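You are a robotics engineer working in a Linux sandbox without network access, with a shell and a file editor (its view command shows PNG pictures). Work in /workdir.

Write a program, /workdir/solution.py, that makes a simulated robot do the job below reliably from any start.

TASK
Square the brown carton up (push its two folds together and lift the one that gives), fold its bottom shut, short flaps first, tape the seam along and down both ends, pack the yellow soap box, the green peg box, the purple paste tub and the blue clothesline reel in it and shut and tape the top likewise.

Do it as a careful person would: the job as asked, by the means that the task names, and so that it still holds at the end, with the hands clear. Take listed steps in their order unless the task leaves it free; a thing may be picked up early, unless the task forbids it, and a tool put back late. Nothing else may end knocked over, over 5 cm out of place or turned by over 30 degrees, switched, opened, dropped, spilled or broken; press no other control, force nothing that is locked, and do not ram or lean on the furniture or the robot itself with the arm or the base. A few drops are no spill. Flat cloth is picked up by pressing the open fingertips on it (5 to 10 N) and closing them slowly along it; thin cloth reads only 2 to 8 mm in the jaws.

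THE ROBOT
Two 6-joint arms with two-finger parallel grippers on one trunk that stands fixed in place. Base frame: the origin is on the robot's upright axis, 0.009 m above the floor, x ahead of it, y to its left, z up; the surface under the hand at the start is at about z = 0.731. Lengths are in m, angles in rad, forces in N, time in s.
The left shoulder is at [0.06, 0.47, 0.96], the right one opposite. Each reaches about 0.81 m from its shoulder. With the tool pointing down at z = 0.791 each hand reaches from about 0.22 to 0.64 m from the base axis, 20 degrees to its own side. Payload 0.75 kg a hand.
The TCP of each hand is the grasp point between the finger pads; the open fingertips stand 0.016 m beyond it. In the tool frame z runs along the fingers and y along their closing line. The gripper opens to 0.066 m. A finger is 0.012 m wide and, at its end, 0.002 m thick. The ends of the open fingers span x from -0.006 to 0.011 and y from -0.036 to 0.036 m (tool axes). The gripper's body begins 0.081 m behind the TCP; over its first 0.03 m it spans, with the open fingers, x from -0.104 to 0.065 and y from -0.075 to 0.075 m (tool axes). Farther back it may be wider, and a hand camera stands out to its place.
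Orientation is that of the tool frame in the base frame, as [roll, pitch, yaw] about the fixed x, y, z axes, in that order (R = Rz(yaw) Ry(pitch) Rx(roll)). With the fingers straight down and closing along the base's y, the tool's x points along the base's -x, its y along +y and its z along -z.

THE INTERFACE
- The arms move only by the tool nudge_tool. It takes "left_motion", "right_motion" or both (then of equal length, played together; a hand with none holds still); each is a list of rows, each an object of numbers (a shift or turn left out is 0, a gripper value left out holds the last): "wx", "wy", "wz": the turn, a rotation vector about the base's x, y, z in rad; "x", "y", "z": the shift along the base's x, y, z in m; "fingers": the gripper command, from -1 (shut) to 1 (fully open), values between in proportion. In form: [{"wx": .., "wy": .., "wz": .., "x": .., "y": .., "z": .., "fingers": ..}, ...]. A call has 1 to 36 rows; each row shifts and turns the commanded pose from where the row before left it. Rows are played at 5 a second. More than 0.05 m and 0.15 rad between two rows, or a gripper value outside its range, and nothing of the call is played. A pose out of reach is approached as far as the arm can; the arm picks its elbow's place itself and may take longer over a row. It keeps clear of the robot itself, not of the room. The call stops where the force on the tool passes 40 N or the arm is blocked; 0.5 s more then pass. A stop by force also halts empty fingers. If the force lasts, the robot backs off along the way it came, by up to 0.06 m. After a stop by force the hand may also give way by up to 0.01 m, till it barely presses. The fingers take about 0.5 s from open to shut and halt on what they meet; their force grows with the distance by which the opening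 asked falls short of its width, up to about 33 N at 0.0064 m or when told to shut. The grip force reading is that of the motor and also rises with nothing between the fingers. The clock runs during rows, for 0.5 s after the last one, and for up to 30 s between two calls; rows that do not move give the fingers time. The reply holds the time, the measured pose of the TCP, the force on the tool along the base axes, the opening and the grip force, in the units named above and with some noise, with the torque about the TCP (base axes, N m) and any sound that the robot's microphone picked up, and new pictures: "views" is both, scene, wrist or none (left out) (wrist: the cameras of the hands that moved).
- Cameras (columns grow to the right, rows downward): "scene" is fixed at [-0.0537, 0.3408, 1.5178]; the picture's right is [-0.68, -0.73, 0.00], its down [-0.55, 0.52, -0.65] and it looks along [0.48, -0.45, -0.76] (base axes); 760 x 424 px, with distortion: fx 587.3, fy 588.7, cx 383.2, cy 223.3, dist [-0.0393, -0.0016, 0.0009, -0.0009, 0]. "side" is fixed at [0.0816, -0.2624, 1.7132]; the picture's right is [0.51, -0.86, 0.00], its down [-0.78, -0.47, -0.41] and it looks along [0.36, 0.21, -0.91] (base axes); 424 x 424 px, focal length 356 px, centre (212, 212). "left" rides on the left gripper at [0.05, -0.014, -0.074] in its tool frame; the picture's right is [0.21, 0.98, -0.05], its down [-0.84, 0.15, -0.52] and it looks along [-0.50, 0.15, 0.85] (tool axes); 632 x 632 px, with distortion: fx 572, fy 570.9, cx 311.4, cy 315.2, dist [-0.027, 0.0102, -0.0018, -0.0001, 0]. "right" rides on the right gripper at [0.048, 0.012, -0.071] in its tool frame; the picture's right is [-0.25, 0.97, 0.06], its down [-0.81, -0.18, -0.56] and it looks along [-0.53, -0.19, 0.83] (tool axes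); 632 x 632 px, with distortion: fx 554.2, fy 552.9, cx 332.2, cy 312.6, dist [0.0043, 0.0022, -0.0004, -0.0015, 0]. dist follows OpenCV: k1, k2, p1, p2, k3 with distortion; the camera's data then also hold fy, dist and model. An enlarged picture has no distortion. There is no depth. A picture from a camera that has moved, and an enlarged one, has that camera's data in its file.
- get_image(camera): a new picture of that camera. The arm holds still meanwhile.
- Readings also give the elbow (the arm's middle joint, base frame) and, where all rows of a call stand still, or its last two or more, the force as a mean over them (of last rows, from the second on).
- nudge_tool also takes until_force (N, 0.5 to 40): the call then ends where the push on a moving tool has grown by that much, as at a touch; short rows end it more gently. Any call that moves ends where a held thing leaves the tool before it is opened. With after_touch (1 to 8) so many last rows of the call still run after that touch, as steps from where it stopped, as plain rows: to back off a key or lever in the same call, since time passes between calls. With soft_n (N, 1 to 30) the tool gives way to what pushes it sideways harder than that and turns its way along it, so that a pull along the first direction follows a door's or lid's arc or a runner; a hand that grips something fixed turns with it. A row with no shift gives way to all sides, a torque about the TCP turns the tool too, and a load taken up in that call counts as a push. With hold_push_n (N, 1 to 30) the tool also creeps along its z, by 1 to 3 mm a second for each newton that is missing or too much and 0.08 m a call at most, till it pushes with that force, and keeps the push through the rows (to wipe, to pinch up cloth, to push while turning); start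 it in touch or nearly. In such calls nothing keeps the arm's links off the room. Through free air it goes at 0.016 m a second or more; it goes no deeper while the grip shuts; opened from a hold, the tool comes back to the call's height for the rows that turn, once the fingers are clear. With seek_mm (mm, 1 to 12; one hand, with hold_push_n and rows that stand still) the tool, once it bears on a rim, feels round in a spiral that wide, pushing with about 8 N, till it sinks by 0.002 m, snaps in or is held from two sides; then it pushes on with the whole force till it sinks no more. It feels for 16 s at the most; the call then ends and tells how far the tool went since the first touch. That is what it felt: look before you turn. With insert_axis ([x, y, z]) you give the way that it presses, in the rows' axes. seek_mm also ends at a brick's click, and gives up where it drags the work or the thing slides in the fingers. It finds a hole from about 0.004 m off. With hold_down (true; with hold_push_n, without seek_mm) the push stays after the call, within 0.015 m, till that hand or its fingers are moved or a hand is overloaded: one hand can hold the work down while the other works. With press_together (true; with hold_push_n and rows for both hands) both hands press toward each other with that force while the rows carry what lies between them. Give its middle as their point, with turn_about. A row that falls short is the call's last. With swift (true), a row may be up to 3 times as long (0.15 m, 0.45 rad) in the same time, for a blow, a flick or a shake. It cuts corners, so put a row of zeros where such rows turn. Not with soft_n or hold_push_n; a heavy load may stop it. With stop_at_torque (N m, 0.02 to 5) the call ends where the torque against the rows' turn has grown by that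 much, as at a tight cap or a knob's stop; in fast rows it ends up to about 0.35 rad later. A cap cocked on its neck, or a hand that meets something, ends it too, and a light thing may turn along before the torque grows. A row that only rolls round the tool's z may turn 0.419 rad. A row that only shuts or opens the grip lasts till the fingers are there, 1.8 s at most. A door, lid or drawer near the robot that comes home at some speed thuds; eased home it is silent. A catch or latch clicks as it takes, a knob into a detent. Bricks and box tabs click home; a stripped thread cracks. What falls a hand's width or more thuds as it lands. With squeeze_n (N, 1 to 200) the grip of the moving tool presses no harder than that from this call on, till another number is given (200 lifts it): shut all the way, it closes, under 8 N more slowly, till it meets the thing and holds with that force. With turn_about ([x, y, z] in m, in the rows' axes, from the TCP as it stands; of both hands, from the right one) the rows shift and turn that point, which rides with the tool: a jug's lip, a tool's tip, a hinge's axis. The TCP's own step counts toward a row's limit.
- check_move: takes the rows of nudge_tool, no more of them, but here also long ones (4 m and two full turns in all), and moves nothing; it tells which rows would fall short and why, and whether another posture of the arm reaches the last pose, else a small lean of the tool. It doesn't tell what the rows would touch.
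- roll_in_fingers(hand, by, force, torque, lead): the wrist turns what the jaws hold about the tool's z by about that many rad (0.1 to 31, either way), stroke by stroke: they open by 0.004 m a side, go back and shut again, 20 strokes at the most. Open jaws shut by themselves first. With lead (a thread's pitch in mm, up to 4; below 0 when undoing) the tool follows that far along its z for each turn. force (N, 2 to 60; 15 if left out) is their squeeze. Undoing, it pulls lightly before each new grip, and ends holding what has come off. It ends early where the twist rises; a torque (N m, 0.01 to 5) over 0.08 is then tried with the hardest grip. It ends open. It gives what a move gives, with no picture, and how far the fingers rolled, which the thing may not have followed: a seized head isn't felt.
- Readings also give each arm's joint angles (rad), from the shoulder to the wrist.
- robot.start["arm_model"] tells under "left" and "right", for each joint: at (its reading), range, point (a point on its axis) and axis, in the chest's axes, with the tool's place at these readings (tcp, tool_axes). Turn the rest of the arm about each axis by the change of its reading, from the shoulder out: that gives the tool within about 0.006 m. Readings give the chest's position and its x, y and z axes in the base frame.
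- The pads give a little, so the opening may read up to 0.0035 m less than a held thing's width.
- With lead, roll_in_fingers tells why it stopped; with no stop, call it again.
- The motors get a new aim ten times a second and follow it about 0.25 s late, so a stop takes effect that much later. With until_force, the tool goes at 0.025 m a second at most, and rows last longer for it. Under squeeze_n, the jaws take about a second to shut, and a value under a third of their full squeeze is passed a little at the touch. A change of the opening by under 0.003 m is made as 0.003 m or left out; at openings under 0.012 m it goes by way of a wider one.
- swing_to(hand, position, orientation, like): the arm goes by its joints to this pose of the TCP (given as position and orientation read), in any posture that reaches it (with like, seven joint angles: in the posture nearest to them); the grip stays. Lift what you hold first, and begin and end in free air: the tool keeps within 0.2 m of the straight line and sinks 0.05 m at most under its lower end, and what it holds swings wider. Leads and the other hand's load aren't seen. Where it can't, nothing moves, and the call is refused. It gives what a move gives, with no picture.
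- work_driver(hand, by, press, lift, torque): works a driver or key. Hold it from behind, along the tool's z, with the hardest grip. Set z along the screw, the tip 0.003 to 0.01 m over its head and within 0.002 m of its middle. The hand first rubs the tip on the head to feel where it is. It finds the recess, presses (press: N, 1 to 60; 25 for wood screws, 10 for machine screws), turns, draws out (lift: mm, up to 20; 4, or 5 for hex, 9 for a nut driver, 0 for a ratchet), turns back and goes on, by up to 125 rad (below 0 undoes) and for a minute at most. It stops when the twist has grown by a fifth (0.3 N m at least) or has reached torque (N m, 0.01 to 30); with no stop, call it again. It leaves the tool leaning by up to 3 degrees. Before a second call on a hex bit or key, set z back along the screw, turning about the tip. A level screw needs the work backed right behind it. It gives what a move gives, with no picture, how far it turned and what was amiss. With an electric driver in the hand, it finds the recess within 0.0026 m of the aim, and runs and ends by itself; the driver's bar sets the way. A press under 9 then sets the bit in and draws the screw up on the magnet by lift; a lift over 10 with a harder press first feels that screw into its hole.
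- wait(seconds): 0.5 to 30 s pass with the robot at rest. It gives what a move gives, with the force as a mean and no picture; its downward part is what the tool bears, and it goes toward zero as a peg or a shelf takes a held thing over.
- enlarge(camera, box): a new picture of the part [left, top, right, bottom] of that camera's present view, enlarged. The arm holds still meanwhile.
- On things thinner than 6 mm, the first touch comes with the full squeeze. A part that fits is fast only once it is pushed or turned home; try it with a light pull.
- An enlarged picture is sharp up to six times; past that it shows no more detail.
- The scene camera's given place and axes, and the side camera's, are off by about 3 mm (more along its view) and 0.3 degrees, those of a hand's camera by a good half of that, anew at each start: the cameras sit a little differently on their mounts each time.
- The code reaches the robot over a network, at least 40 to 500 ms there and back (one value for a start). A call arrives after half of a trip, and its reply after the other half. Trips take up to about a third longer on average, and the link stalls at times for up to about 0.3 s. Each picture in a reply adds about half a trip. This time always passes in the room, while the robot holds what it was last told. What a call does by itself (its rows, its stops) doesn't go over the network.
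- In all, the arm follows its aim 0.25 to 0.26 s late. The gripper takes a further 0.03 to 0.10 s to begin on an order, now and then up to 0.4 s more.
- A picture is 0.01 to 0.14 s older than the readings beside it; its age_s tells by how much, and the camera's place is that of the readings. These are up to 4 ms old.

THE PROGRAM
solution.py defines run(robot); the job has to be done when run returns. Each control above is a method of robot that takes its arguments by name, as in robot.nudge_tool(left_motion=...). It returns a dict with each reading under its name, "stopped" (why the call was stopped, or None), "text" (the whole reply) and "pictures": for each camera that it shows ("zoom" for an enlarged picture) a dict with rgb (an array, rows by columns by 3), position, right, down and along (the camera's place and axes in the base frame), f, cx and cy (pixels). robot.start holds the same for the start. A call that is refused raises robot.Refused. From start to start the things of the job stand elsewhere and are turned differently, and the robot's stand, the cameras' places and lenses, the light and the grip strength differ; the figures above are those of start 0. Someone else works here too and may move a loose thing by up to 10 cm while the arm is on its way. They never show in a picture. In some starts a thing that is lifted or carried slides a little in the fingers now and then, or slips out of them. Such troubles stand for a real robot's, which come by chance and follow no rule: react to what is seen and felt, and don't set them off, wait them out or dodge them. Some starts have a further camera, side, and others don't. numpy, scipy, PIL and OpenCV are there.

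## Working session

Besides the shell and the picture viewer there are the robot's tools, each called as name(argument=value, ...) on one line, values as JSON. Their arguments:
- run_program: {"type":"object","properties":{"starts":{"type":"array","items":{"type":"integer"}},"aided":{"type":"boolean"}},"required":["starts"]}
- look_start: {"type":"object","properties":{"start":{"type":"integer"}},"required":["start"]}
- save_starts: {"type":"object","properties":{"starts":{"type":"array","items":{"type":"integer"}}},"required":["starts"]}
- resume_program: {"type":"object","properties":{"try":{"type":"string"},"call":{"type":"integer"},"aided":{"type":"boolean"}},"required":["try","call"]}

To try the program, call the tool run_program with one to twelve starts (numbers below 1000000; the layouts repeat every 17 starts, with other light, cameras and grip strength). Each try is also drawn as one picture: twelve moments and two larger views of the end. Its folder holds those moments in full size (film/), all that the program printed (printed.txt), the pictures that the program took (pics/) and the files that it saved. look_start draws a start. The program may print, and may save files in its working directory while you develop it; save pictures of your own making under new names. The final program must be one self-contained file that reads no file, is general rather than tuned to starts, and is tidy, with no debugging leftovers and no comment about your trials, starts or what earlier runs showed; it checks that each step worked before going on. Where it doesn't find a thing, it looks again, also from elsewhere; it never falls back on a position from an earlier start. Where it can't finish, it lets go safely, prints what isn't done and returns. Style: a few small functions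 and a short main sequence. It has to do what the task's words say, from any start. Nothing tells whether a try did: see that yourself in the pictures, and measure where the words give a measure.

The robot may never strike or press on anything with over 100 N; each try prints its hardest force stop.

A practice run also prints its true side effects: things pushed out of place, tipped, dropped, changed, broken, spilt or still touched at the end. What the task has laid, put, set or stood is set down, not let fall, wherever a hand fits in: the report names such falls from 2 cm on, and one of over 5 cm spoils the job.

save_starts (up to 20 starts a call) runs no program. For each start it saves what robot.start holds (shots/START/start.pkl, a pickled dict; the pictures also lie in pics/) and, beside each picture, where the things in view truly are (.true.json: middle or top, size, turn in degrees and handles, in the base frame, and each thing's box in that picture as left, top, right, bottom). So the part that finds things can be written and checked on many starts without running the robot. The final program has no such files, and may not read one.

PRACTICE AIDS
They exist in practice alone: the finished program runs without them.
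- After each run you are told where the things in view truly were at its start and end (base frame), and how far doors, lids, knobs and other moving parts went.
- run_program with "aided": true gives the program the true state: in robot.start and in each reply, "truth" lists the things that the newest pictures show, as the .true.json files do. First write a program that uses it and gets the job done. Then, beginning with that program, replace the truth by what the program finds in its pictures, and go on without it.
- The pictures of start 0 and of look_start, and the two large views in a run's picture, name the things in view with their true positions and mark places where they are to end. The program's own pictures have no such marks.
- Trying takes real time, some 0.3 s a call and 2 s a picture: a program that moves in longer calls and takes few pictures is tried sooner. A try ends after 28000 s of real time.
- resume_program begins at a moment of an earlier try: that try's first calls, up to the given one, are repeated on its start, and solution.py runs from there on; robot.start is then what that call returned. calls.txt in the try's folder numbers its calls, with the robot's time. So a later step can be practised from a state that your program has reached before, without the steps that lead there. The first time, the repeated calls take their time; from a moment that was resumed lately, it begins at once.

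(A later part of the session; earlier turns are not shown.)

```bash
cd /workdir && sed -n 1600,1910p solution.py
```

```text
        stroke = bench.go('right', [(cost, poses[:0:-1]) for cost, poses in gun_strokes(G, hold_gun(bench), .014)], but=(), enough=-.003)
    lay_gun(bench, stroke, G)


def roll(bench, normal, force, poses):
    """Leads the roller through the poses on a face; gives at how many of them tape was heard to unroll.

    While none is heard, it presses harder. On a wall the gun may twist down in the jaws, which prises them open
    and lets it swivel; the wrist makes up for both.
    """
    def twisted():
        return np.clip((bench.width('right') - .0218) / .00025, 0, 16) * norm(normal[:2])

    arm, sunk, laid = bench.arms['right'], 0, []
    for T in poses:
        bench.heard, spot, sway = '', place(T, arm.push_at), T[:3, :3] @ np.cross(Z, arm.push_at)
        due = not laid or norm(spot - laid[-1]) > .024
        for _ in range(8):
            turn = twisted()
            righting = pose(R=rot(Z, np.copysign(turn, sway[2])) @ rot(np.cross(arm.push_at, Z), .25 * turn))
            bench.follow(dict(right=[pose(sunk * normal) @ T @ righting]), 3, .04, force * normal)
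            give, short = normal @ arm.give() @ normal, bench.lag('right') @ normal
            slack = np.radians(twisted() - turn) * abs(sway @ normal)
            if 'rip' in bench.heard or not due or short > 1.9 * give or turn > 15 or sunk - short - slack > .014:
                sunk -= max(short - .15 * force * give, 0)
                if twisted() < turn + 3:
                    break
            else:
                sunk += np.clip(give - short, .002, .011) - slack
        laid += [spot] * ('rip' in bench.heard)
    return len(laid)


def trim_gun(bench):
    """Sees how the gun hangs in the fingers. If it has swivelled, a looser grip lets it swing back."""
    held, here = hold_gun(bench), bench.tool('right')
    if place(held, .01 * Z)[2] > -.003:
        raise Failed('the gun has slid in the fingers')
    if held[0, 2] > gun_grip(40)[0, 2]:
        G = pose(.01 * Z) @ here @ inv(held)
        stroke = bench.onward('right', [(abs(turn) / 10, [G @ pose(.045 * Z, rot(Z, turn)) @ gun_grip(6), G @ gun_grip()])
                                        for turn in (0, 12, -12)])
        bench.move(dict(right=stroke[:1]))
        for squeeze in (12, 200):
            bench.grip(dict(right=0), squeeze_n=squeeze)
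        bench.move(dict(right=stroke[1:]))
        held = hold_gun(bench)
    return held


def tape_right_end(bench):
    """Dabs the tape on the right end, low down and near the top."""
    held, K = trim_gun(bench), see_carton(bench)
    end = bench.onward('right', right_end_strokes(K, held))
    bench.move(dict(right=end[:2]))
    for on, off in (end[2:4], end[4:6]):
        roll(bench, K[:3, 1], 4.5, [on])
        bench.move(dict(right=[off]), .05, push=dict(right=NONE))
    bench.move(dict(right=end[6:]), .06)


def tape_seam(bench):
    """Runs the gun along the seam; the left hand leaves it once the tape holds the flaps."""
    K = see_carton(bench)
    top = bench.onward('right', top_strokes(K, hold_gun(bench)))
    bench.follow(dict(right=top[:1] * 2), 3)
    if roll(bench, -Z, 8, top[1:5]) < 2:
        raise Failed('the tape does not stick')
    bench.leave('left', K, (0, 0, .04), (.12, .15, .1))
    roll(bench, -Z, 8, bench.onward('right', top_strokes(see_carton(bench), hold_gun(bench), 5)))
    bench.leave('right', K, .015 * Z)


def tape_left_end(bench):
    """Runs the gun down the left end while the left hand steadies the carton, and cuts the tape."""
    held, K = trim_gun(bench), see_carton(bench)
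    end = bench.onward('right', left_end_strokes(K, held))
    bench.move(dict(right=end[:2]), .06)
    bench.follow(dict(right=end[2:3] * 2), 2, .05)
    steady = bench.go('left', steady_strokes(K), .066, enough=.02, other=bench.swept('right', end[3:7]))
    bench.follow(dict(left=steady[1:]), 3)
    bench.press(dict(left=bench.arms['left'].push - 19 * Z))
    roll(bench, -K[:3, 1], 2.5, end[3:4])
    roll(bench, -K[:3, 1], 4.5, end[3:6])
    bench.move(dict(right=end[6:7]), .05, push=dict(right=NONE))
    bench.leave('left', K, (0, 0, .04), (.12, .15, .1))
    bench.move(dict(right=end[7:]), .06)


def tape_tints(K, view):
    """How much more orange than the card at either side each spot is, along the seam and down both ends."""
    spots = [(vec(0, y, .002), Z) for y in np.linspace(-.108, .108, 19)]
    spots += [(vec(0, .122 * side, z), side * Y) for side, z in product((-1, 1), (-.013, -.024, -.034))]
    uv = view.project(place(K, [[spot + x * X for x in (-.05, -.012, .012, .05)] for spot, _ in spots]))
    orange, eye = sample(ndimage.uniform_filter(view.chroma @ (.5, -.85), 5), uv), place(inv(K), view.T[:3, 3])
    seen = (orange > .2).all(1) & [unit(eye - spot) @ normal > .2 for spot, normal in spots]
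    return orange @ (-.5, .5, .5, -.5) * seen


def is_taped(bench):
    """Looks at both ends, from more places if need be, till tape has been seen at every spot."""
    carton, tints = bench.things['carton'], 0
    for more, down in ((0, 40), (-30, 25), (30, 52)):
        for hand, turn in (('right', 40), ('left', 0)):
            end = Thing('end', partial(box_shape, 'orange'), carton.T @ pose((0, .13 * bench.arms[hand].side, -.05)), (.1, .002, .05))
            bench.watch(hand, end, turn + more, down=down, distance=.35)
        K = see_carton(bench, 90, 90, 90)
        tints = np.maximum(tints, np.max([tape_tints(K, view) for view in bench.views(carton)], 0))
        if tints.min() > .14:
            return True
    return False


def tape(bench, rest):
    """Tapes the upper seam unless an earlier attempt has done so, and lays the gun at `rest`."""
    if bench.arms['left'].holds_seam or not is_taped(bench):
        keep_in_reach(bench)
        if not bench.arms['left'].holds_seam:
            hold_seam(bench, bench.go('left', seam_strokes(see_carton(bench)), .066)[1:])
        take_gun(bench)
        K, held = bench.things['carton'].T, gun_grip(34)
        bench.go('right', [(a + b, end + top) for (a, end), (b, top) in product(right_end_strokes(K, held), top_strokes(K, held))])
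        tape_right_end(bench)
        tape_seam(bench)
        tape_left_end(bench)
    else:
        take_gun(bench)
    put_gun(bench, rest)
    if not is_taped(bench):
        raise Failed('the tape has a gap')


# ---------------------------------------------------------------- standing the carton up and turning it over

def raise_strokes(K, site):
    """The right hand pinches the upper bottom flap of the lying carton and carries the carton upright to the site."""
    middles = blend(K @ pose(-.0505 * Z, rot(Y, 90)), site @ pose(-.0505 * Z), (.1, .3, .6, .9, 1, 1))
    way = [pose((*M[:2, 3], site[2, 3] - ON_FLAPS + up + rot(Y, angle)[0] @ (.089, 0, .1365)), M[:3, :3] @ rot(Y, angle - 90 + sag))
           @ pose(.0505 * Z) for M, angle, up, sag in zip(middles, (20, 45, 70, 90, 90, 90), (.01, .02, .03, .03, .025, 0), (0, 2, 3, 0, 0, 0))]

    def stroke(y, slant, roll):
        T = tip_at((.002, y, .05 + slant * 2e-4), aim(-90, 90 + slant, roll))
        poses = [pose(-.012 * Z) @ flap(K, FAR, -20) @ T] + [flap(W, FAR, 0) @ T for W in way]
        return [poses[0] @ pose(-.06 * Z)] + poses + [poses[-1] @ pose(-.05 * Z)]
    return [(abs(y) * 20, stroke(y, slant, roll))
            for (y, slant), roll in product(((.04, -25), (0, 0), (0, 25), (-.04, 45), (-.065, 60), (-.085, 80)), (0, 180))]


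def clamp_strokes(K, site, side, over=True):
    """The hands carry the carton by its ends; if the right one is to roll it over, the left one is its pivot."""
    start, end = K @ pose(-(.064 if over else .039) * Z), site @ pose(-.039 * Z)
    way = blend(start, end, np.linspace(0, 1, 7))
    way[:, 2, 3] = K[2, 3]

    def stroke(roll, turn):
        def grip(out, tilt, share):
            return tip_at((0, side * (.122 + out), 0), aim(turn * share - 90 * side, tilt, roll * share))

        return ([pose(.08 * Z) @ start @ grip(.03, 14, 1), start @ grip(.03, 14, 1), start @ grip(0, 14, 1)]
                + [T @ grip(0, 0 if roll else 7, 1 - i / 6) for i, T in enumerate(way)]
                + [pose(up * Z) @ end @ grip(out, 14, 0) for up, out in ((.02, 0), (0, 0), (0, .025), (.1, .03))])
    return [(abs(turn) / 5, stroke(roll, turn))
            for roll, turn in product((180, -180) if over and side < 0 else (0,), (0,) if over else (0, -15, 15, -30))]


def sites(bench, height):
    """Poses for the carton, the cheaper the better both arms reach round it."""
    return [(10 * np.hypot(x - .39, y + .21) + abs(yaw - 60 - 180 * y) / 10, pose((x, y, bench.table + height), rot(Z, yaw)))
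            for x, y, yaw in product(np.arange(.33, .48, .02), np.arange(-.29, -.08, .02), range(0, 40, 5))]


def working_costs(bench, K):
    """The costs of shutting and taping the carton where it stands at K."""
    for strokes in (left_end_strokes, right_end_strokes, top_strokes):
        yield bench.rate('right', strokes(K, gun_grip(39)), .026, ('carton', 'gun'))
    yield bench.rate('right', crease_strokes(K), .066)
    for hand, strokes in product(HANDS, (push_strokes, turn_strokes)):
        yield bench.rate(hand, strokes(K, bench.arms[hand].side), .04, ('carton', *GOODS))


def stand_up(bench):
    """Stands the carton bottom up and square where the arms can work on it."""
    def costs(K):
        yield bench.crowding(carton, .02, .03)
        yield from working_costs(bench, K)
        yield bench.rate('right', raise_strokes(start, K), .05)
        yield bench.rate('right', grasps, .05, ('gun',), 0)
        for hand, arm in bench.arms.items():
            yield bench.rate(hand, [(0, poses[:10]) for _, poses in clamp_strokes(K, K, arm.side)], .025, ('carton', 'gun'))

    carton = bench.things['carton']
    if carton.T[2, 2] > .9:
        return
    start, grasps = carton.T, gun_strokes(bench.things['gun'].T, gun_grip())
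    site = bench.best_place(carton, sites(bench, ON_FLAPS), costs)
    stroke = bench.approach('right', carton, lambda: raise_strokes(carton.T, site), .05)
    bench.outcomes = [(T, *carton.form) for T in (carton.T, site)]
    bench.move(dict(right=stroke[1:2]), .06)
    bench.grip(dict(right=0))
    bench.move(dict(right=stroke[2:-2]), .07)
    carton.T = pose(.02 * Z) @ site
    bench.watch('left', carton, down=60)
    bench.look(carton, (3, 4), (.02, .02, .01, .05, .05, .1))
    grip = inv(level(carton.T, site[2, 3])) @ stroke[-2]
    tipped = site @ pose((-.087, 0, -ON_FLAPS - .002), rot(Y, -4)) @ pose((.087, 0, ON_FLAPS))
    bench.move(dict(right=[pose(.015 * Z) @ tipped @ grip, tipped @ grip]), .04)
    carton.T = tipped
    for _ in range(4):
        bench.look(carton, (3, 4), (.02, .02, .005, .02, .03, .1))
        if abs(carton.form[0]) < 1:
            break
        grip = pose(-np.clip(carton.form[0], -6, 6) * .003 * Y) @ grip
        bench.move(dict(right=[tipped @ grip]), .03)
    bench.move(dict(right=[site @ grip]), .03)
    bench.grip(dict(right=.05))
    bench.leave('right', bench.tool('right'), (0, 0, -.05))
    carton.T = site
    see_carton(bench, 0)


def tape_bottom(bench):
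    """Tapes the bottom and lays the gun where it is out of the way of the hand that turns the carton over."""
    def costs(G):
        yield bench.crowding(gun, .03)
        yield min(bench.rate('right', clamp_strokes(K, pose((ON_BOTTOM - ON_FLAPS) * Z) @ K, -1), .05, enough=.025), 30)
        yield bench.rate('right', gun_strokes(G, gun_grip()), .05, ('gun',), 0)

    gun, K = bench.things['gun'], bench.things['carton'].T
    home = gun.T if gun.home is None else gun.home
    shifts = [vec(x, y, 0) for x, y in product(np.arange(-.15, .16, .05), np.arange(-.2, .01, .05))]
    tape(bench, bench.best_place(gun, [(5 * norm(shift), pose(shift) @ home) for shift in shifts], costs))


def tape_top(bench):
    tape(bench, bench.things['gun'].home)


def is_packed(bench, good):
    corners = place(inv(bench.things['carton'].T), good.corners())
    return (np.abs(corners.mean(0)[:2]) < (.075, .11)).all() and corners[:, 2].max() < -.005


def carry_carton(bench, over):
    """Takes the carton between both hands to where they can work on it, and on the way turns it over or not."""
    def costs(site):
        yield bench.crowding(carton, .015, .03, packed)
        for hand, arm in bench.arms.items():
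            yield bench.rate(hand, clamp_strokes(K, site, arm.side, over), .025, ('carton', *packed))
        yield from working_costs(bench, site)

    def both(first, last):
        return {hand: strokes[hand][first:last] for hand in HANDS}

    def clamp(T, down=0):
        return {hand: -10 * arm.side * T[:3, 1] - down * Z for hand, arm in bench.arms.items()}

    carton, K = bench.things['carton'], see_carton(bench)
    packed = [name for name in GOODS if is_packed(bench, bench.things[name])]
    before, after = carton.form, vec(-carton.form[0], 0, 0, 0, 0, 90) if over else carton.form
    try:
        carton.form = after
        site = bench.best_place(carton, sites(bench, ON_BOTTOM if after[5] else ON_FLAPS), costs)
    finally:
        carton.form = before
    strokes = {hand: bench.go(hand, clamp_strokes(K, site, arm.side, over), .05 * (hand == 'right'), ('carton', *packed))
               for hand, arm in bench.arms.items()}
    bench.move(both(1, 2))
    bench.follow({hand: blend(*strokes[hand][1:3], (.8, 1)) for hand in HANDS}, 2)
    bench.press(clamp(K))
    bench.move(both(3, 4), .06)
    bench.move(both(4, 10), .08, push=clamp(site))
    bench.move(both(10, 11), .08)
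    bench.move(both(11, 12), .03, push=clamp(site, 2))
    bench.press(dict(left=NONE, right=NONE))
    bench.move(both(12, 14), .08)
    carton.T, carton.form = site, after
    shift = see_carton(bench) @ inv(K)
    for good in map(bench.things.get, packed):
        good.T = shift @ good.T


def turn_upright(bench):
    carton = bench.things['carton']
    if not carton.form[5]:
        bench.outcomes = [(carton.T, *carton.form), (level(carton.T, bench.table + ON_BOTTOM), 0, 0, 0, 0, 0, 90)]
        carry_carton(bench, True)


def keep_in_reach(bench):
    """Brings the carton back if it has been shoved to where the arms cannot work on it; gives its pose."""
    K = see_carton(bench)
    if sum(working_costs(bench, K)) > 9:
        if bench.arms['left'].holds_seam:
            bench.leave('left', K, .1 * Z)
            see_carton(bench, 53, 90, 53)
        carry_carton(bench, False)
    return bench.things['carton'].T


# ---------------------------------------------------------------- packing

SLOTS = {'soap box': (-.048, .066), 'peg box': (.042, .06), 'paste tub': (.042, -.022), 'clothesline reel': (-.048, -.016)}


def grip_on(turn, tilt, pitch):
    """A grip across a good, in its frame: turned, tilted toward one finger and pitched about the closing line."""
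    R = rot(Z, turn) @ rot(X, tilt) @ rot(Y, pitch) @ aim(0, 90)
    return tip_at(.008 * R[:, 2] * (1, 1, 0) + max(.015, .004 + .033 * abs(R[2, 1])) * Z, R)


def down_to(T, height=.07):
```

```bash
cd /workdir && sed -n '1910,$p' solution.py
```

```text
def down_to(T, height=.07):
    return [pose(height * Z) @ T, T]


def turns_of(good):
    return range(0, 360, 180 if len(good.form) == 3 else 30)


def slot_of(bench, good):
    """Where a good is let go; it leans toward the middle, since only there the hand fits in."""
    x, y = SLOTS[good.name]
    return bench.things['carton'].T @ pose((x, y, -.085), rot(Y, -555 * x) @ rot(Z, 90))


def packing_grips(bench, good):
    """The grips, with their costs, with which the right hand best reaches into the carton; it takes a box toward one end."""
    def grip(turn, pitch):
        return pose(rot(Z, turn) @ X * max(good.form[0] / 2 - .03, 0)) @ grip_on(turn, 0, pitch)

    blocks = bench.room('carton', *GOODS) + list(bench.things['carton'].blocks(False))
    rated = [(abs(pitch) / 30 + bench.choose('right', [(0, down_to(slot_of(bench, good) @ grip(turn, pitch), .21))],
                                             blocks, good.form[-2] + .012, None, .008)[0], turn, pitch)
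             for turn, pitch in product((0, 180), (0, -8, 8, -15, 15, -22, 22))]
    return [(cost, grip(turn, pitch)) for (cost, _, pitch), turn in product(sorted(rated)[:4], turns_of(good))]


def ground(bench, T):
    """The height of the board, of the carton's bottom or of the table under T."""
    return bench.table + max(height * (block_distance(level(T, bench.table)[:3, 3], bench.things[name].blocks()) < .004)
                             for name, height in (('board', .012), ('carton', .009)))


def find_good(bench, good):
    """Looks for a good that may have fallen, also onto its side, with the nearer hand first."""
    def fitted(sizes):
        good.T, good.form = last, form[sizes]
        bench.discover(good, views, .3, range(0, 180, 15))
        good.T = level(good.T, ground(bench, good.T))
        return good.fit(views, ON_TABLE), good.T, good.form

    last, form = level(good.T, bench.table + .006), good.form
    faces = ([0, 1, 2], [0, 2, 1]) if 'box' in good.name else ([0, 1], [0, 1, 0])
    for (turn, down), hand in product(((0, 70), (35, 50)), HANDS[::1 if last[1, 3] > 0 else -1]):
        bench.watch(hand, good, turn, down=down)
        views = bench.views(good, False)
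        sure, good.T, good.form = max(map(fitted, faces), key=lambda seen: seen[0])
        if sure > SURE:
            return
        good.T, good.form = last, form
    raise Failed(f'the {good.name} is not to be seen')


def pick(bench, hand, good, grips):
    """Takes a good with the best of the grips."""
    stroke = bench.approach(hand, good, lambda: [(cost, down_to(good.T @ grip)) for cost, grip in grips], .066)
    good.home, good.astray = level(good.T, ground(bench, good.T)), True
    low = good.home @ inv(good.T) @ stroke[1]
    if not bench.follow({hand: [pose(.03 * Z) @ low, low, low]}, 2, .05) or norm(bench.lag(hand)) > .012:
        raise Failed(f'the fingers do not get round the {good.name}')
    bench.grip({hand: 0}, squeeze_n=10)
    if abs(bench.width(hand) - good.form[-2]) > .01:
        raise Failed(f'the {good.name} is not between the fingers')
    bench.carry(hand, good, .1)
    bench.move({hand: stroke[:1]}, .08, push={hand: NONE})
    bench.check_grip(good)


def set_down(bench, good, T, height, turns=(0,)):
    """Lowers the held good from a height to the pose T and lets go."""
    hand, blocks = good.hand, bench.room('carton', *GOODS) + list(bench.things['carton'].blocks(False))
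    strokes = [(0, down_to(T @ pose(R=rot(Z, turn)) @ good.grip, height)) for turn in turns]
    stroke = bench.choose(hand, strokes, blocks, bench.width(hand), None, .008)[1]
    if stroke is None:
        raise Failed(f'the {hand} hand cannot set the {good.name} down')
    goal = bench.go(hand, [(0, stroke)], enough=-1)[1] @ inv(good.grip)
    low = goal @ bench.check_grip(good)
    bench.follow({hand: [pose(z * Z) @ low for z in np.linspace(height, 0, int(height / .05) + 2)] + [low]}, 2, .08)
    bench.press({hand: NONE})
    bench.release(good, bench.width(hand) + .012, T[2, 3])
    bench.move({hand: [low @ pose(-.025 * Z), pose(height * Z) @ low @ pose(-.01 * Z)]}, .08)


def fetching_grips(good):
    return [(abs(tilt) / 6 + abs(pitch) / 30, grip_on(turn, tilt, pitch))
            for turn, tilt, pitch in product(turns_of(good), (0, 12, -12, 22, -22), range(-45, 46, 15))]


def grip_cost(bench, hand, good, grips, T):
    """The cost of the best of the grips if the good stands at T."""
    return bench.rate(hand, [(cost, down_to(T @ grip)) for cost, grip in grips], .066, (good.name,), .003)


def is_handy(bench, good):
    grips = packing_grips(bench, good)
    return grip_cost(bench, 'right', good, grips, good.T) < grips[0][0] + 1.5


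def relay(bench, good, limit):
    """A free spot where the right hand can take a good, and the left hand's grip to bring it there."""
    def costs(T):
        raised = T[2, 3] > bench.table
        yield 8 * bench.crowding(good, .008, but=('board',) * int(raised))
        yield 2000 * raised * max(block_distance(good.corners()[::2] - .004 * Z, board).max(), 0)
        yield grip_cost(bench, 'right', good, right_grips, T) - right_grips[0][0]
        yield grip_cost(bench, 'left', good, left_grips, T) - left_grips[0][0]

    def rated(grips, T):
        return sorted([(grip_cost(bench, 'left', good, [grip], T), grip[1]) for grip in grips], key=lambda g: g[0])

    board = list(bench.things['board'].blocks())
    left_grips, right_grips = rated(fetching_grips(good), good.T)[:8], packing_grips(bench, good)
    spot = bench.best_place(good, [(3 * np.hypot(x - .35, y), pose((x, y, bench.table + z), rot(Z, yaw))) for x, y, z, yaw in product(
        np.arange(.28, .5, .02), np.arange(-.08, .13, .02), (0, .012), range(0, 360, 30))], costs, limit)
    return spot, rated(left_grips, spot)[:1]


def hand_over(bench, good):
    """The left hand sets a good down for the right one. Only goods that leave no room for this are packed out of turn."""
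    others = [other for other in map(bench.things.get, GOODS) if other is not good and not is_packed(bench, other) and is_handy(bench, other)]
    try:
        spot, grips = relay(bench, good, 6 if others else np.inf)
    except Failed:
        if not others:
            raise
        pack(others[0].name, bench)
        return hand_over(bench, good)
    pick(bench, 'left', good, grips)
    set_down(bench, good, spot, .07)
    bench.watch('left', bench.things['carton'], 20, down=45, distance=.55)


def draw_near(bench, good):
    """Slides a good that is hard to take toward the left arm, after setting aside what is in its way."""
    def hard():
        return grip_cost(bench, 'left', good, fetching_grips(good), good.T) > 4

    for _ in range(3):
        middle, way = place(good.T, .018 * Z), .048 * unit((bench.arms['left'].shoulder - good.T[:3, 3]) * (1, 1, 0))
        for other in map(bench.things.get, GOODS):
            if other is not good and block_distance(middle + way, other.blocks()) < .04 and hard():
                hand_over(bench, other)
        if not hard():
            return
        bench.drag('left', good, place(inv(good.T), middle - way), middle + .2 * way, 0)


def put_in(bench, good):
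    if not is_handy(bench, good):
        draw_near(bench, good)
        hand_over(bench, good)
    pick(bench, 'right', good, packing_grips(bench, good))
    see_carton(bench)
    set_down(bench, good, slot_of(bench, good), .21, turns_of(good))
    good.T = level(good.T, bench.table + .009)
    bench.watch('right', good, down=80, distance=.38)
    bench.look(good, spread=(.02, .02, .003, .05, .05, .1))


def pack(name, bench):
    """A good counts as astray from when it is first touched till it is seen in the carton."""
    for good in map(bench.things.get, GOODS):
        if good.astray:
            find_good(bench, good)
    good = bench.things[name]
    if not is_packed(bench, good):
        good.astray = True
        put_in(bench, good)
    if not is_packed(bench, good):
        raise Failed(f'the {name} is not in the carton')
    good.astray = False


# ---------------------------------------------------------------- the job

STEPS = [('finding the things', survey), ('squaring the carton up', square_up), ('standing it bottom up', stand_up),
         ('folding the bottom shut', fold_shut), ('taping the bottom', tape_bottom),
         ('turning the carton upright', turn_upright),
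         *[(f'packing the {name}', partial(pack, name)) for name in SLOTS],
         ('folding the top shut', fold_shut), ('taping the top', tape_top)]


def draw_back(bench, arm):
    """Opens an empty hand a little and backs it away till it is clear of all things."""
    if not arm.mass:
        bench.grip({arm.name: min(bench.width(arm.name) + .015, .066)}, squeeze_n=200)
    for _ in range(3):
        if gap(arm.balls(arm.q), bench.room()) < .02:
            ways = [(100 * up, [pose(up * Z) @ arm.tool() @ pose(-back * Z)]) for up, back in ((.02, .06), (.06, .03), (.1, 0))]
            bench.press({arm.name: NONE})
            bench.move({arm.name: bench.onward(arm.name, ways)})


def let_go(bench):
    """Sets down what is held where it came from, and draws the hands back unless they hold the seam."""
    for thing in filter(lambda t: t.hand, bench.things.values()):
        with suppress(Failed):
            bench.press({thing.hand: NONE})
            bench.grip({thing.hand: 0})
            if thing.name in GOODS:
                bench.check_grip(thing)
                set_down(bench, thing, thing.home, .07)
            else:
                put_gun(bench, thing.home)
        if thing.hand and bench.width(thing.hand) < .012:
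            bench.release(thing, .02, thing.home[2, 3])
    if bench.outcomes:
        bench.things['carton'].form[1:5] = 0  # flaps that are let go spring up
    for arm in filter(lambda a: not a.holds_seam, bench.arms.values()):
        with suppress(Failed):
            draw_back(bench, arm)


def attempt(bench, step, tries=8):
    """Does a step, and again if it did not work; gives what went wrong at the last try, or None."""
    bench.outcomes = []
    for _ in range(tries):
        try:
            if bench.outcomes:
                find_carton(bench)
            return step(bench)
        except (Failed, bench.robot.Refused) as error:
            trouble = error
            let_go(bench)
    return trouble


def run(robot):
    bench = Bench(robot)
    for i, (_, step) in enumerate(STEPS):
        trouble = attempt(bench, step)
        if trouble:
            bench.arms['left'].holds_seam = False
            let_go(bench)
            print(f'Stopped because {trouble}. Not done:', '; '.join(words for words, _ in STEPS[i:]))
            return
```

```bash
cd /workdir && ls runs/130_start91 && cat dev/l && grep -n -i -E "fail|FAILED" runs/130_start91/log.txt | head; dev/l 130_start91 835 905 | cut -c1-200 | head -70
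```

```text
calls.txt
film.png
log.txt
look1020.jpg
look1027.jpg
look1035.jpg
look104.jpg
look1042.jpg
look109.jpg
look116.jpg
look120.jpg
look146.jpg
look172.jpg
look193.jpg
look219.jpg
look237.jpg
look241.jpg
look248.jpg
look259.jpg
look265.jpg
look268.jpg
look281.jpg
look285.jpg
look298.jpg
look302.jpg
look316.jpg
look319.jpg
look342.jpg
look348.jpg
look357.jpg
look364.jpg
look372.jpg
look393.jpg
look400.jpg
look409.jpg
look414.jpg
look427.jpg
look436.jpg
look441.jpg
look450.jpg
look455.jpg
look470.jpg
look479.jpg
look482.jpg
look488.jpg
look504.jpg
look509.jpg
look514.jpg
look523.jpg
look526.jpg
look530.jpg
look554.jpg
look559.jpg
look56.jpg
look568.jpg
look573.jpg
look587.jpg
look596.jpg
look599.jpg
look604.jpg
look620.jpg
look624.jpg
look632.jpg
look637.jpg
look650.jpg
look659.jpg
look662.jpg
look667.jpg
look682.jpg
look686.jpg
look718.jpg
look746.jpg
look767.jpg
look791.jpg
look809.jpg
look813.jpg
look820.jpg
look831.jpg
look837.jpg
look84.jpg
look845.jpg
look848.jpg
look861.jpg
look865.jpg
look871.jpg
look877.jpg
look886.jpg
look890.jpg
look896.jpg
look909.jpg
look91.jpg
look916.jpg
look921.jpg
look927.jpg
look938.jpg
look944.jpg
look947.jpg
look960.jpg
look964.jpg
look977.jpg
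look981.jpg
look99.jpg
look993.jpg
look996.jpg
printed.txt
solution.py
#!/bin/bash
# l RUNGLOB [from] [to] : compact log
cat /workdir/runs/$1*/log.txt | sed 's/\[[0-9]*\] rip/r/g; s/^ *//; s/ look / /; s/-0\b/0/g; s/+0.0/./g' | awk -v a=${2:-0} -v b=${3:-9999} '{if($1~/^[0-9]+$/)n=$1+0; if(n>=a&&n<=b)print}' | cut -c1-170
837 held(35 -2 -8)a48 w22 gun q0.89 (472 -456)-161 err (-2 -3 0)(-7 -1 0)
845 held(40 -1 -1)a2 w22 gun q0.72 (496 -444)-162 err (-3 -2 0)(-7 -1 0)
848 carton q0.97 (396 -208)19 err (-4 -1 0) r(0 0 0) 1/1 92/90 90/90 91/90 94/93
r 5N-6t2    852 roller (-2 -131 -39) true (2 -138 -48) e127 sw1 ln-2 a2 tw4 rl1 w22.4 F[-3.8  4.3 0.2]
r 5N-5t4    856 roller (-2 -128 0) true (1 -138 -14) e127 sw2 ln-3 a2 tw6 rl2 w22.7 F[ 4.7  6.2 -2.7]
861 carton q0.92 (396 -208)19 err (-4 -2 -1) r(0 0 0) 1/1 92/90 90/90 91/90 94/93
865 held(38 0 -1)a2 w22 gun q0.77 (456 -378)-160 err (-4 -2 -1)(-5 -1 0)
!! 865 the right hand cannot reach its work ['tape_top:636', 'tape:525', 'tape_seam:465', 'onward:450']
871 held(37 0 0)a2 w22 gun q0.73 (457 -378)-160 err (-3 -2 -1)(-5 0 0)
[872] snap    877 held(32 -2 -6)a26 w22 gun q0.78 (378 -511)-25 err (-6 1 -1)(-4 -6 3)
886 gun q0.86 (310 -484)-35 err (-2 -2 2)(-2 -5 2)
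890 carton q0.97 (396 -208)19 err (-4 -1 0) r(0 0 0) 1/1 91/90 90/90 90/90 93/93
reach 4.5
896 gun q0.91 (311 -484)-35 err (-1 -2 2)(-1 -6 2)
[901] stopped in row 9 (right hand): the held thing left the tool
!! 902 a thing has slipped out of the fingers ['tape_top:636', 'tape:521', 'take_gun:375', 'move:346', 'play:54', 'play:319']
```

```bash
cd /workdir && python3 -m pyflakes solution.py 2>&1 | head; grep -n -E "\bLEFT\b|\bRIGHT\b|\bFAR\b|\bNEAR\b" solution.py | cut -c1-160; grep -n -E "open\(|print\(|import " solution.py; awk '{ if (length($0)>140) c++ } END {print c " lines >140"}' solution.py
```

```text
python3.13: No module named pyflakes
1211:FAR, LEFT, NEAR, RIGHT = range(4)
1339:    shorts_free = max(form[1 + FAR], form[1 + NEAR]) < 15
1345:    far = turn_down(bench, check_flaps(bench, form[1 + FAR], 90, 80), 'left')
1742:        poses = [pose(-.012 * Z) @ flap(K, FAR, -20) @ T] + [flap(W, FAR, 0) @ T for W in way]
2:from contextlib import suppress
3:from functools import partial
4:from itertools import product
6:import cv2
7:import numpy as np
8:from numpy.linalg import inv, norm
9:from scipy import ndimage
10:from scipy.spatial.transform import Rotation
2143:            print(f'Stopped because {trouble}. Not done:', '; '.join(words for words, _ in STEPS[i:]))
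4 lines >140
```

```bash
cd /workdir && ls /tmp/dump | sed 's/_[0-9]*\.pkl//' | sort | uniq -c; ls /tmp/dump | grep 91_8; sed -n '840,866p' runs/130_start91/calls.txt | cut -c1-220; grep -n -B2 -A12 "!! 865" runs/130_start91/log.txt | cut -c1-200 | head -5; cat dev/stub; ls dev | tr '\n' ' '
```

```text
      1 121_start49
     27 122_start1008
     16 122_start52
     17 122_start53
     26 122_start54
     20 122_start56
     14 122_start58
     16 122_start59
     14 122_start60
     19 122_start61
     25 122_start62
     45 122_start63
     22 122_start64
      5 123_start60
      2 125_start60
      7 126_start65
      9 126_start66
     10 126_start67
     12 126_start68
     13 126_start72
     11 126_start74
     12 126_start77
     12 126_start78
     10 126_start79
     11 126_start80
     19 126_start81
     15 126_start84
      1 127_start66
      4 129_start65
     11 130_start69
      6 130_start70
      1 130_start71
      3 130_start73
      2 130_start75
      5 130_start76
      4 130_start82
      8 130_start83
      5 130_start85
      5 130_start89
      5 130_start91
      8 130_start98
840 1582.1 s nudge_tool
841 1584.2 s nudge_tool
842 1584.4 s enlarge
843 1584.8 s enlarge
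844 1585.1 s get_image
845 1585.4 s get_image
846 1590.2 s enlarge
847 1590.5 s enlarge
848 1590.9 s get_image
849 1594.1 s nudge_tool
850 1595.6 s nudge_tool
851 1595.8 s get_image
852 1596.2 s get_image
853 1598.0 s nudge_tool
854 1599.5 s nudge_tool
855 1599.7 s get_image
856 1600.0 s get_image
857 1601.5 s nudge_tool
858 1605.2 s nudge_tool
859 1605.4 s enlarge
860 1605.7 s enlarge
861 1606.0 s get_image
862 1606.7 s enlarge
863 1607.0 s enlarge
864 1607.3 s get_image
865 1607.6 s get_image
866 1613.3 s nudge_tool
133-   861 look carton q0.92 (396 -208)19 err (-4 -2 -1) r(0 0 -0) 1/1 92/90 90/90 91/90 94/93
134-   865 held(38 -0 -1)a2 w22 gun q0.77 (456 -378)-160 err (-4 -2 -1)(-5 -1 -0)
135:!! 865 the right hand cannot reach its work ['tape_top:636', 'tape:525', 'tape_seam:465', 'onward:450']
136-   871 held(37 0 -0)a2 w22 gun q0.73 (457 -378)-160 err (-3 -2 -1)(-5 -0 -0)
137-[872] snap    877 held(32 -2 -6)a26 w22 gun q0.78 (378 -511)-25 err (-6 1 -1)(-4 -6 3)
#!/bin/bash
# stub LAST TRIES : dev solution.py
cat > /workdir/solution.py <<F
import sys; sys.path.insert(0,'/workdir/dev')
from log import main
import job3
def run(robot): main(robot,job3.STEPS,${1:-None},${2:-3},${3:-0},${4:-None})
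F
__pycache__ build.py calan.py calfit.py col.py core.py d dbg.py dq.py dry.py e1.py e2.py exp.py fake.py grid.py idx.py job1.py job2.py job2_115.py job2_125.py job2_126.py job3.py l lay.py layouts.pkl lib.py log.py m mont.py p.py patch.py pic.py sagfit.py seg.py sq steps.py steps_old.py stub t.py t1.py t10.py t11.py t2.py t20.py t21.py t22.py t23.py t24.py t3.py t30.py t31.py t32.py t33.py t34.py t35.py t36.py t37.py t38.py t39.py t4.py t40.py t41.py t42.py t43.py t44.py t45.py t46.py t47.py t48.py t49.py t5.py t50.py t51.py t52.py t53.py t54.py t55.py t56.py t57.py t58.py t59.py t6.py t60.py t61.py t62.py t7.py t8.py t9.py vis.py vision.py vision_115.py vision_126.py w x1.py 
```

```bash
cd /workdir && ls /tmp/dump | grep start91; cat dev/log.py | cut -c1-220 | head -120; cat dev/t62.py | head -30
```

```text
130_start91_219.pkl
130_start91_400.pkl
130_start91_427.pkl
130_start91_436.pkl
130_start91_56.pkl
"""debug wrapper round Bench"""
import traceback,sys,pickle,os,glob,copy
from vis import *
np.set_printoptions(precision=3,suppress=True,linewidth=220)
NAMES={'soap box':'yellow soap box','peg box':'green peg box','paste tub':'purple paste tub','clothesline reel':'blue clothesline reel','gun':'red tape gun','board':'goods board','leaflet':'carton leaflet'}
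def yaw(T): return np.degrees(np.arctan2(-T[0,1],T[1,1]))
def mm(v): return '('+' '.join(f'{x*1e3:.0f}' for x in v)+')'
def deg(v): return mm(np.degrees(v)/1e3)
_fit=Thing.fit
def fit(t,views,*a,**k): t.before=(t.T,t.form,t.grip,a[:2]); t.q=_fit(t,views,*a,**k); LAST[:]=views; return t.q
VERB=0; DUMP=1; os.makedirs('/tmp/dump',exist_ok=True); Arm.holds_seam=property(lambda a:a.__dict__.get('hs',a.push[2]==-10),lambda a,v:a.__dict__.update(hs=v)); Thing.astray=False; Thing.hand=Thing.grip=Thing.home=Thing
class Log(Bench):
    heard=''
    def __init__(s,robot):
        s.n=s.moved=0; s.T={}; s.tiles=[]; s.upd(robot.start); Bench.__init__(s,robot)
    def upd(s,r):
        for t in r.get('truth') or []: s.T[t.get('name','carton leaflet')]=dict(t,n=s.n)
    def call(s,name,**k):
        r=Bench.call(s,name,**k); s.n+=1; s.upd(r)
        if name not in('get_image','enlarge'): s.moved=s.n
        known=('stops so far','t:','left_','right_','chest','left joints allow','right joints allow')
        ex=[l for l in r['text'].split('\n') if l and not l.startswith(known)] if name not in('get_image','enlarge') else []
        if ex: print(f'[{s.n}]',' / '.join(e.split('; the commanded')[0][:150] for e in ex).replace('heard: ',''),end=' ' if len(ex)==1 and 'heard' in ex[0] else '\n')
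        return r
    def err(s,name):
        th=s.things[name]; t=s.T.get(NAMES.get(name,'brown carton'))
        if not t: return '?'
        if name=='carton': K,f=s.true_carton(); return mm(th.T[:3,3]-K[:3,3])+f" r{deg(rotvec(th.T[:3,:3]@K[:3,:3].T))} "+' '.join(f'{a:.0f}/{b:.0f}' for a,b in zip(th.form,f))
        if name=='gun': a,b=th.T[:3,3]-t['handles'][0],place(th.T,(.0935,.0167,0))-t['centre']; return mm(a)+mm(a+(b-a)*2.5)
        c=np.vstack(sum(th.shape(*th.form).values(),[])); p=place(th.T,(c.min(0)+c.max(0))/2)
        return mm(p-t['centre'])+f" {(yaw(th.T)-t['yaw']+45)%90-45:.0f} "+(mm(np.sort(np.ptp(c,axis=0))-np.sort(t['size'])) if len(th.form) else '')
    def true_carton(s):
        nm=max(t['n'] for k,t in s.T.items() if k.startswith('brown'))
        T={k[13:]:t for k,t in s.T.items() if k.startswith('brown') and t['n']>=s.moved}
        a=s.a=next((180-T[k]['now'] if k[0]=='b' else T[k]['now'] for k in('back wall','left wall','right wall') if k in T),getattr(s,'a',2))
        d=.17*vec(0,-np.cos(np.radians(a)),np.sin(np.radians(a))); mid=dict(front=-d/2,back=d/2,left=.12*Y,right=-.12*Y); A=[];B=[]
        for w,c in mid.items():
            for e,sg in(('top',1),('bottom',-1)):
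                k=f'{w} {e} flap'
                if k in T: A.append(c+X*sg*(.0505 if w in('front','back') else .0465)); B.append(T[k]['pivot'])
        if '' in T: A.append(-d/2-.002*Z); B.append(T['']['centre'])
        if len(A)<3: return np.eye(4),np.zeros(5)
        A=np.array(A);B=np.array(B); R=Rotation.align_vectors(B-B.mean(0),A-A.mean(0))[0].as_matrix(); M=pose(B.mean(0)-R@A.mean(0),R)
        up=R[2,0]>.7; K=M@pose(R=rot(Y,90 if up else -90))@pose(.0505*Z)
        return K,[(a-90)*(-1 if up else 1)]+[T.get(f"{w} {'top' if up else 'bottom'} flap",{}).get('now',np.nan) for w in (('front','left','back','right') if up else ('back','left','front','right'))]
    def note(s,tag=''):
        s.call('get_image',camera=s.fixed[-1]); K,f=s.true_carton()
        print('  ',s.n,tag,mm(place(K,-.0505*Z)),f'y{yaw(K):.0f} t{deg(np.arcsin(K[2,:2]))}',*[f'{a:.0f}' for a in f],'lag',*[mm(rot(Z,-yaw(K))@s.lag(h)) for h in HANDS])
    def go(s,hand,c,*a,**k):
        r=Bench.go(s,hand,c,*a,**k)
        if VERB>0: i=[i for i,x in enumerate(c) if x[1] is r][0]; print('  ',s.n,'go',hand,i,'of',len(c),f'{c[i][0]:.1f}',deg(s.arms[hand].q))
        return r
    def play(s,paths,*a,**k):
        r=Bench.play(s,paths,*a,**k)
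        if VERB==3:
            if s.things['gun'].hand and s.arms['right'].push.any() and hasattr(s,'H') and place(inv(s.things['carton'].T)@s.tool('right')@inv(s.H),ROLLER)[1]>.11:
                s.roller(s.things['carton'].T); s.gunnote(); a=s.arms['right']; print('gaps',gap(a.balls(s.joints('right')),[],s.other('right')),gap(a.balls(s.joints('right')),s.room('carton')))
                sheet([overlay(v,[s.things['gun']],size=380,tag=f'{s.n} {v.camera}') for v in s.views(s.things['gun'])],3,f'g{s.n}.jpg')
        elif VERB>1 and 'gun' in s.things and s.things['gun'].hand: s.gunnote()
        elif VERB>1 and a and a[0] is not None: s.note(' '.join(h[0]+mm(s.force(h)/1e3) for h in paths))
        return r
    def gunnote(s):
        s.call('get_image',camera='right'); t=s.T['red tape gun']; H=s.measured('right'); h,c=place(inv(H),t['handles'][0]),place(inv(H),t['centre']); d=c-h; e=np.array(t['centre'])-t['handles'][0]
        print('  ',s.n,f"al{np.degrees(np.arctan2(d[2],d[0])):.0f} tw{np.degrees(np.arcsin(-d[1]/norm(d)))-10:.0f} el{np.degrees(np.arcsin(-e[2]/norm(e))):.0f} h{mm(h)} F{s.reply['right_finger_force']:.0f} w{s.width('rig
    def true_gun(s):
        from scipy.optimize import least_squares
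        t=s.T['red tape gun']; G=s.measured('right')@inv(s.things['gun'].grip)
        def res(v):
            T=G@twist(v); y=np.radians(t['yaw'])
            return np.r_[(T[:3,3]-t['handles'][0])/3e-4,(place(T,(.0936,.0165,0))-t['centre'])/3e-4,(np.degrees(np.arccos(T[2,2]))-t['tilt'])/.3,(T[1,0]*np.cos(y)-T[0,0]*np.sin(y))/(.001+.005*norm(T[:2,0])),v[3]/.15]
        return G@twist(least_squares(res,np.zeros(6),x_scale=.01).x)
    def wrist_force(s,hand='right'):
        a=s.arms[hand]; p=a.tool(a.q+1e-5*np.eye(7,6))[:,:3]@np.r_[a.push_at,1]; J=(p[:6]-p[6])/1e-5
        return a.push+np.linalg.lstsq(np.vstack([J*(SOFTNESS/FRICTION)[:,None],np.eye(3)/30]),np.r_[(a.q-s.joints(hand))/FRICTION,NONE],rcond=None)[0]
    def roller(s,K):
        s.call('get_image',camera=s.fixed[-1]); s.call('get_image',camera='right'); K=s.true_carton()[0]; W=s.true_gun(); G=inv(K)@W; N=inv(K)@s.measured('right')@inv(s.H); H=inv(W)@s.measured('right'); d=np.degrees
        print('  ',s.n,'roller',mm(place(N,ROLLER)),'true',mm(place(G,ROLLER)),f"e{d(np.arctan2(-G[2,0],-G[1,0])):.0f} sw{d(-G[1,2]):.0f} ln{d(G[2,2]):.0f} a{d(np.arctan2(H[0,2],-H[2,2])):.0f} tw{d(H[0,1]*np.sign(H[1,1])
    def rolled(s,last):
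        if last or VERB==-1: s.roller(0)
    def inside(s):
        K=s.true_carton()[0]; print('  ',*[k[:4]+mm(p)+f"t{t['tilt']}" for k in GOODS for t in [s.T[NAMES[k]]] for p in [place(inv(K),t['centre'])] if abs(p[1])<.13])
    def show(s,thing,tag):
        sheet([overlay(v,[thing],size=380,tag=f'{s.n} {v.camera}') for v in LAST[-4:]],4,f'look{s.n}.jpg')
        r=s.robot,s.first,s.reply; s.robot=s.first=None; s.reply={k:v for k,v in s.reply.items() if k!='pictures'}; DUMP and pickle.dump((s,thing,LAST),open(f'/tmp/dump/{os.path.basename(os.getcwd())}_{s.n}.pkl','wb')); 
        print('  ',s.n,tag,thing.name[:6],f'q{thing.q:.2f}',mm(thing.T[:2,3])+f'{yaw(thing.T):.0f}','err',s.err(thing.name))
    def look(s,thing,*a,**k):
        try: return Bench.look(s,thing,*a,**k)
        finally: s.show(thing,'look')
    def check_grip(s,thing,*a,**k):
        s.H=H=Bench.check_grip(s,thing,*a,**k); s.show(thing,f'held{mm(H[:3,3])}a{np.degrees(np.arctan2(H[0,2],-H[2,2])):.0f} w{s.width(thing.hand)*1e3:.0f}'); return H
    def failed(s,e):
        for f in (sys.stdout,s.out): print('!!',s.n,e,[f'{f.name}:{f.lineno}' for f in traceback.extract_tb(e.__traceback__)[1:]],file=f)
    def save(s,stage):
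        r=s.robot; s.robot=None; os.makedirs('st',exist_ok=True); pickle.dump((stage,s),open('st/'+'_'.join(f'{v:.4f}' for v in key(s.reply))+'.pkl','wb')); s.robot=r
def key(r): return np.r_[r['left_position'],r['right_position']]
def main(robot,stages,last=None,tries=3,verb=0,dump=None):
    global VERB; VERB=verb
    from job3 import attempt
    out=sys.stdout; sys.stdout=open('log.txt','w',1); Log.out=out
    first=0
    if dump:
        from job3 import let_go
        name,first=dump; b=pickle.load(open(f'/tmp/dump/{name}.pkl','rb'))[0]; b.first=pickle.load(open(glob.glob(f"/workdir/runs/*_{name.split('_')[1]}/st/*.pkl")[0],'rb'))[1].first
        b.robot,b.reply=robot,robot.start; b.upd(robot.start)
        for t in b.things.values(): t.astray=bool(t.hand) or t.astray or t.name=='gun' and first==4
        for h,a in b.arms.items():
            if np.abs(b.joints(h)-a.q).max()>.15: b.resync(h)
        let_go(b)
    elif robot.start['t']>1:
        f=[f for f in sorted(glob.glob('/workdir/runs/*/st/*_*_*.pkl')) if np.abs(vec(*os.path.basename(f)[:-4].split('_'))-key(robot.start)).max()<.002][-1]; first,b=pickle.load(open(f,'rb')); b.robot=robot
    else:
        if int(os.getcwd().split('start')[-1])//1000==1: robot.start['pictures'].pop('side',None)
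        b=Log(robot)
    for i,(words,step) in list(enumerate(stages))[first:last]:
        if attempt(b,step,tries): print('FAILED',b.n,words); print('FAILED',b.n,words,file=out); return
        b.save(i+1); print(f'== {b.n} done:',words)
        if i==0: print('  ',*[k[:3]+b.err(k)+f'q{t.q:.1f}' for k,t in b.things.items()])
Log.walls=[]
import glob,re,sys,numpy as np
A=[]
for run in sys.argv[1:]:
  for d in sorted(glob.glob(f'../runs/{run}_start*')):
    for part in re.findall(r' short .*?done: folding',open(d+'/log.txt').read(),re.S):
        L=re.findall(r'look carton q(\S+) .* r\(.*?\) (.*)',part)
        if len(L)==5: A.append([[float(q)*100]+[float(x) for p in l.split() for x in p.split('/')] for q,l in L])
A=np.array(A); print(len(A))
for i in range(5): print(' | '.join(f'{np.nanmin(A[:,i,j]):.0f}..{np.nanmax(A[:,i,j]):.0f}' for j in range(11)))
```

```bash
cd /workdir && python3 - <<'E'
import glob,re
for d in sorted(glob.glob('runs/1[123]*_start*')):
    try: L=open(d+'/log.txt').read()
    except: continue
    H=[(int(m[1]),int(m[3]),m[2]) for m in re.finditer(r'(\d+) held(\(.*?\))a(-?\d+) w\d+ gun',L)]
    o=[f'{a[0]}:{a[1]}->{b[1]}' for a,b in zip(H,H[1:]) if a[1]>=40 and b[0]-a[0] in (7,8,9) ]
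    if o: print(d[5:],*o)
E
cat runs/130_start91/printed.txt | head -20
```

```text
115_start38 302:40->40
115_start41 859:40->39
117_start1005 242:43->31
117_start49 391:40->35
117_start50 370:43->22
122_start64 1160:42->19
126_start72 280:44->34 1125:40->40
126_start84 316:42->23
130_start91 837:48->2 1020:42->50
!! 865 the right hand cannot reach its work ['tape_top:636', 'tape:525', 'tape_seam:465', 'onward:450']
!! 902 a thing has slipped out of the fingers ['tape_top:636', 'tape:521', 'take_gun:375', 'move:346', 'play:54', 'play:319']
```

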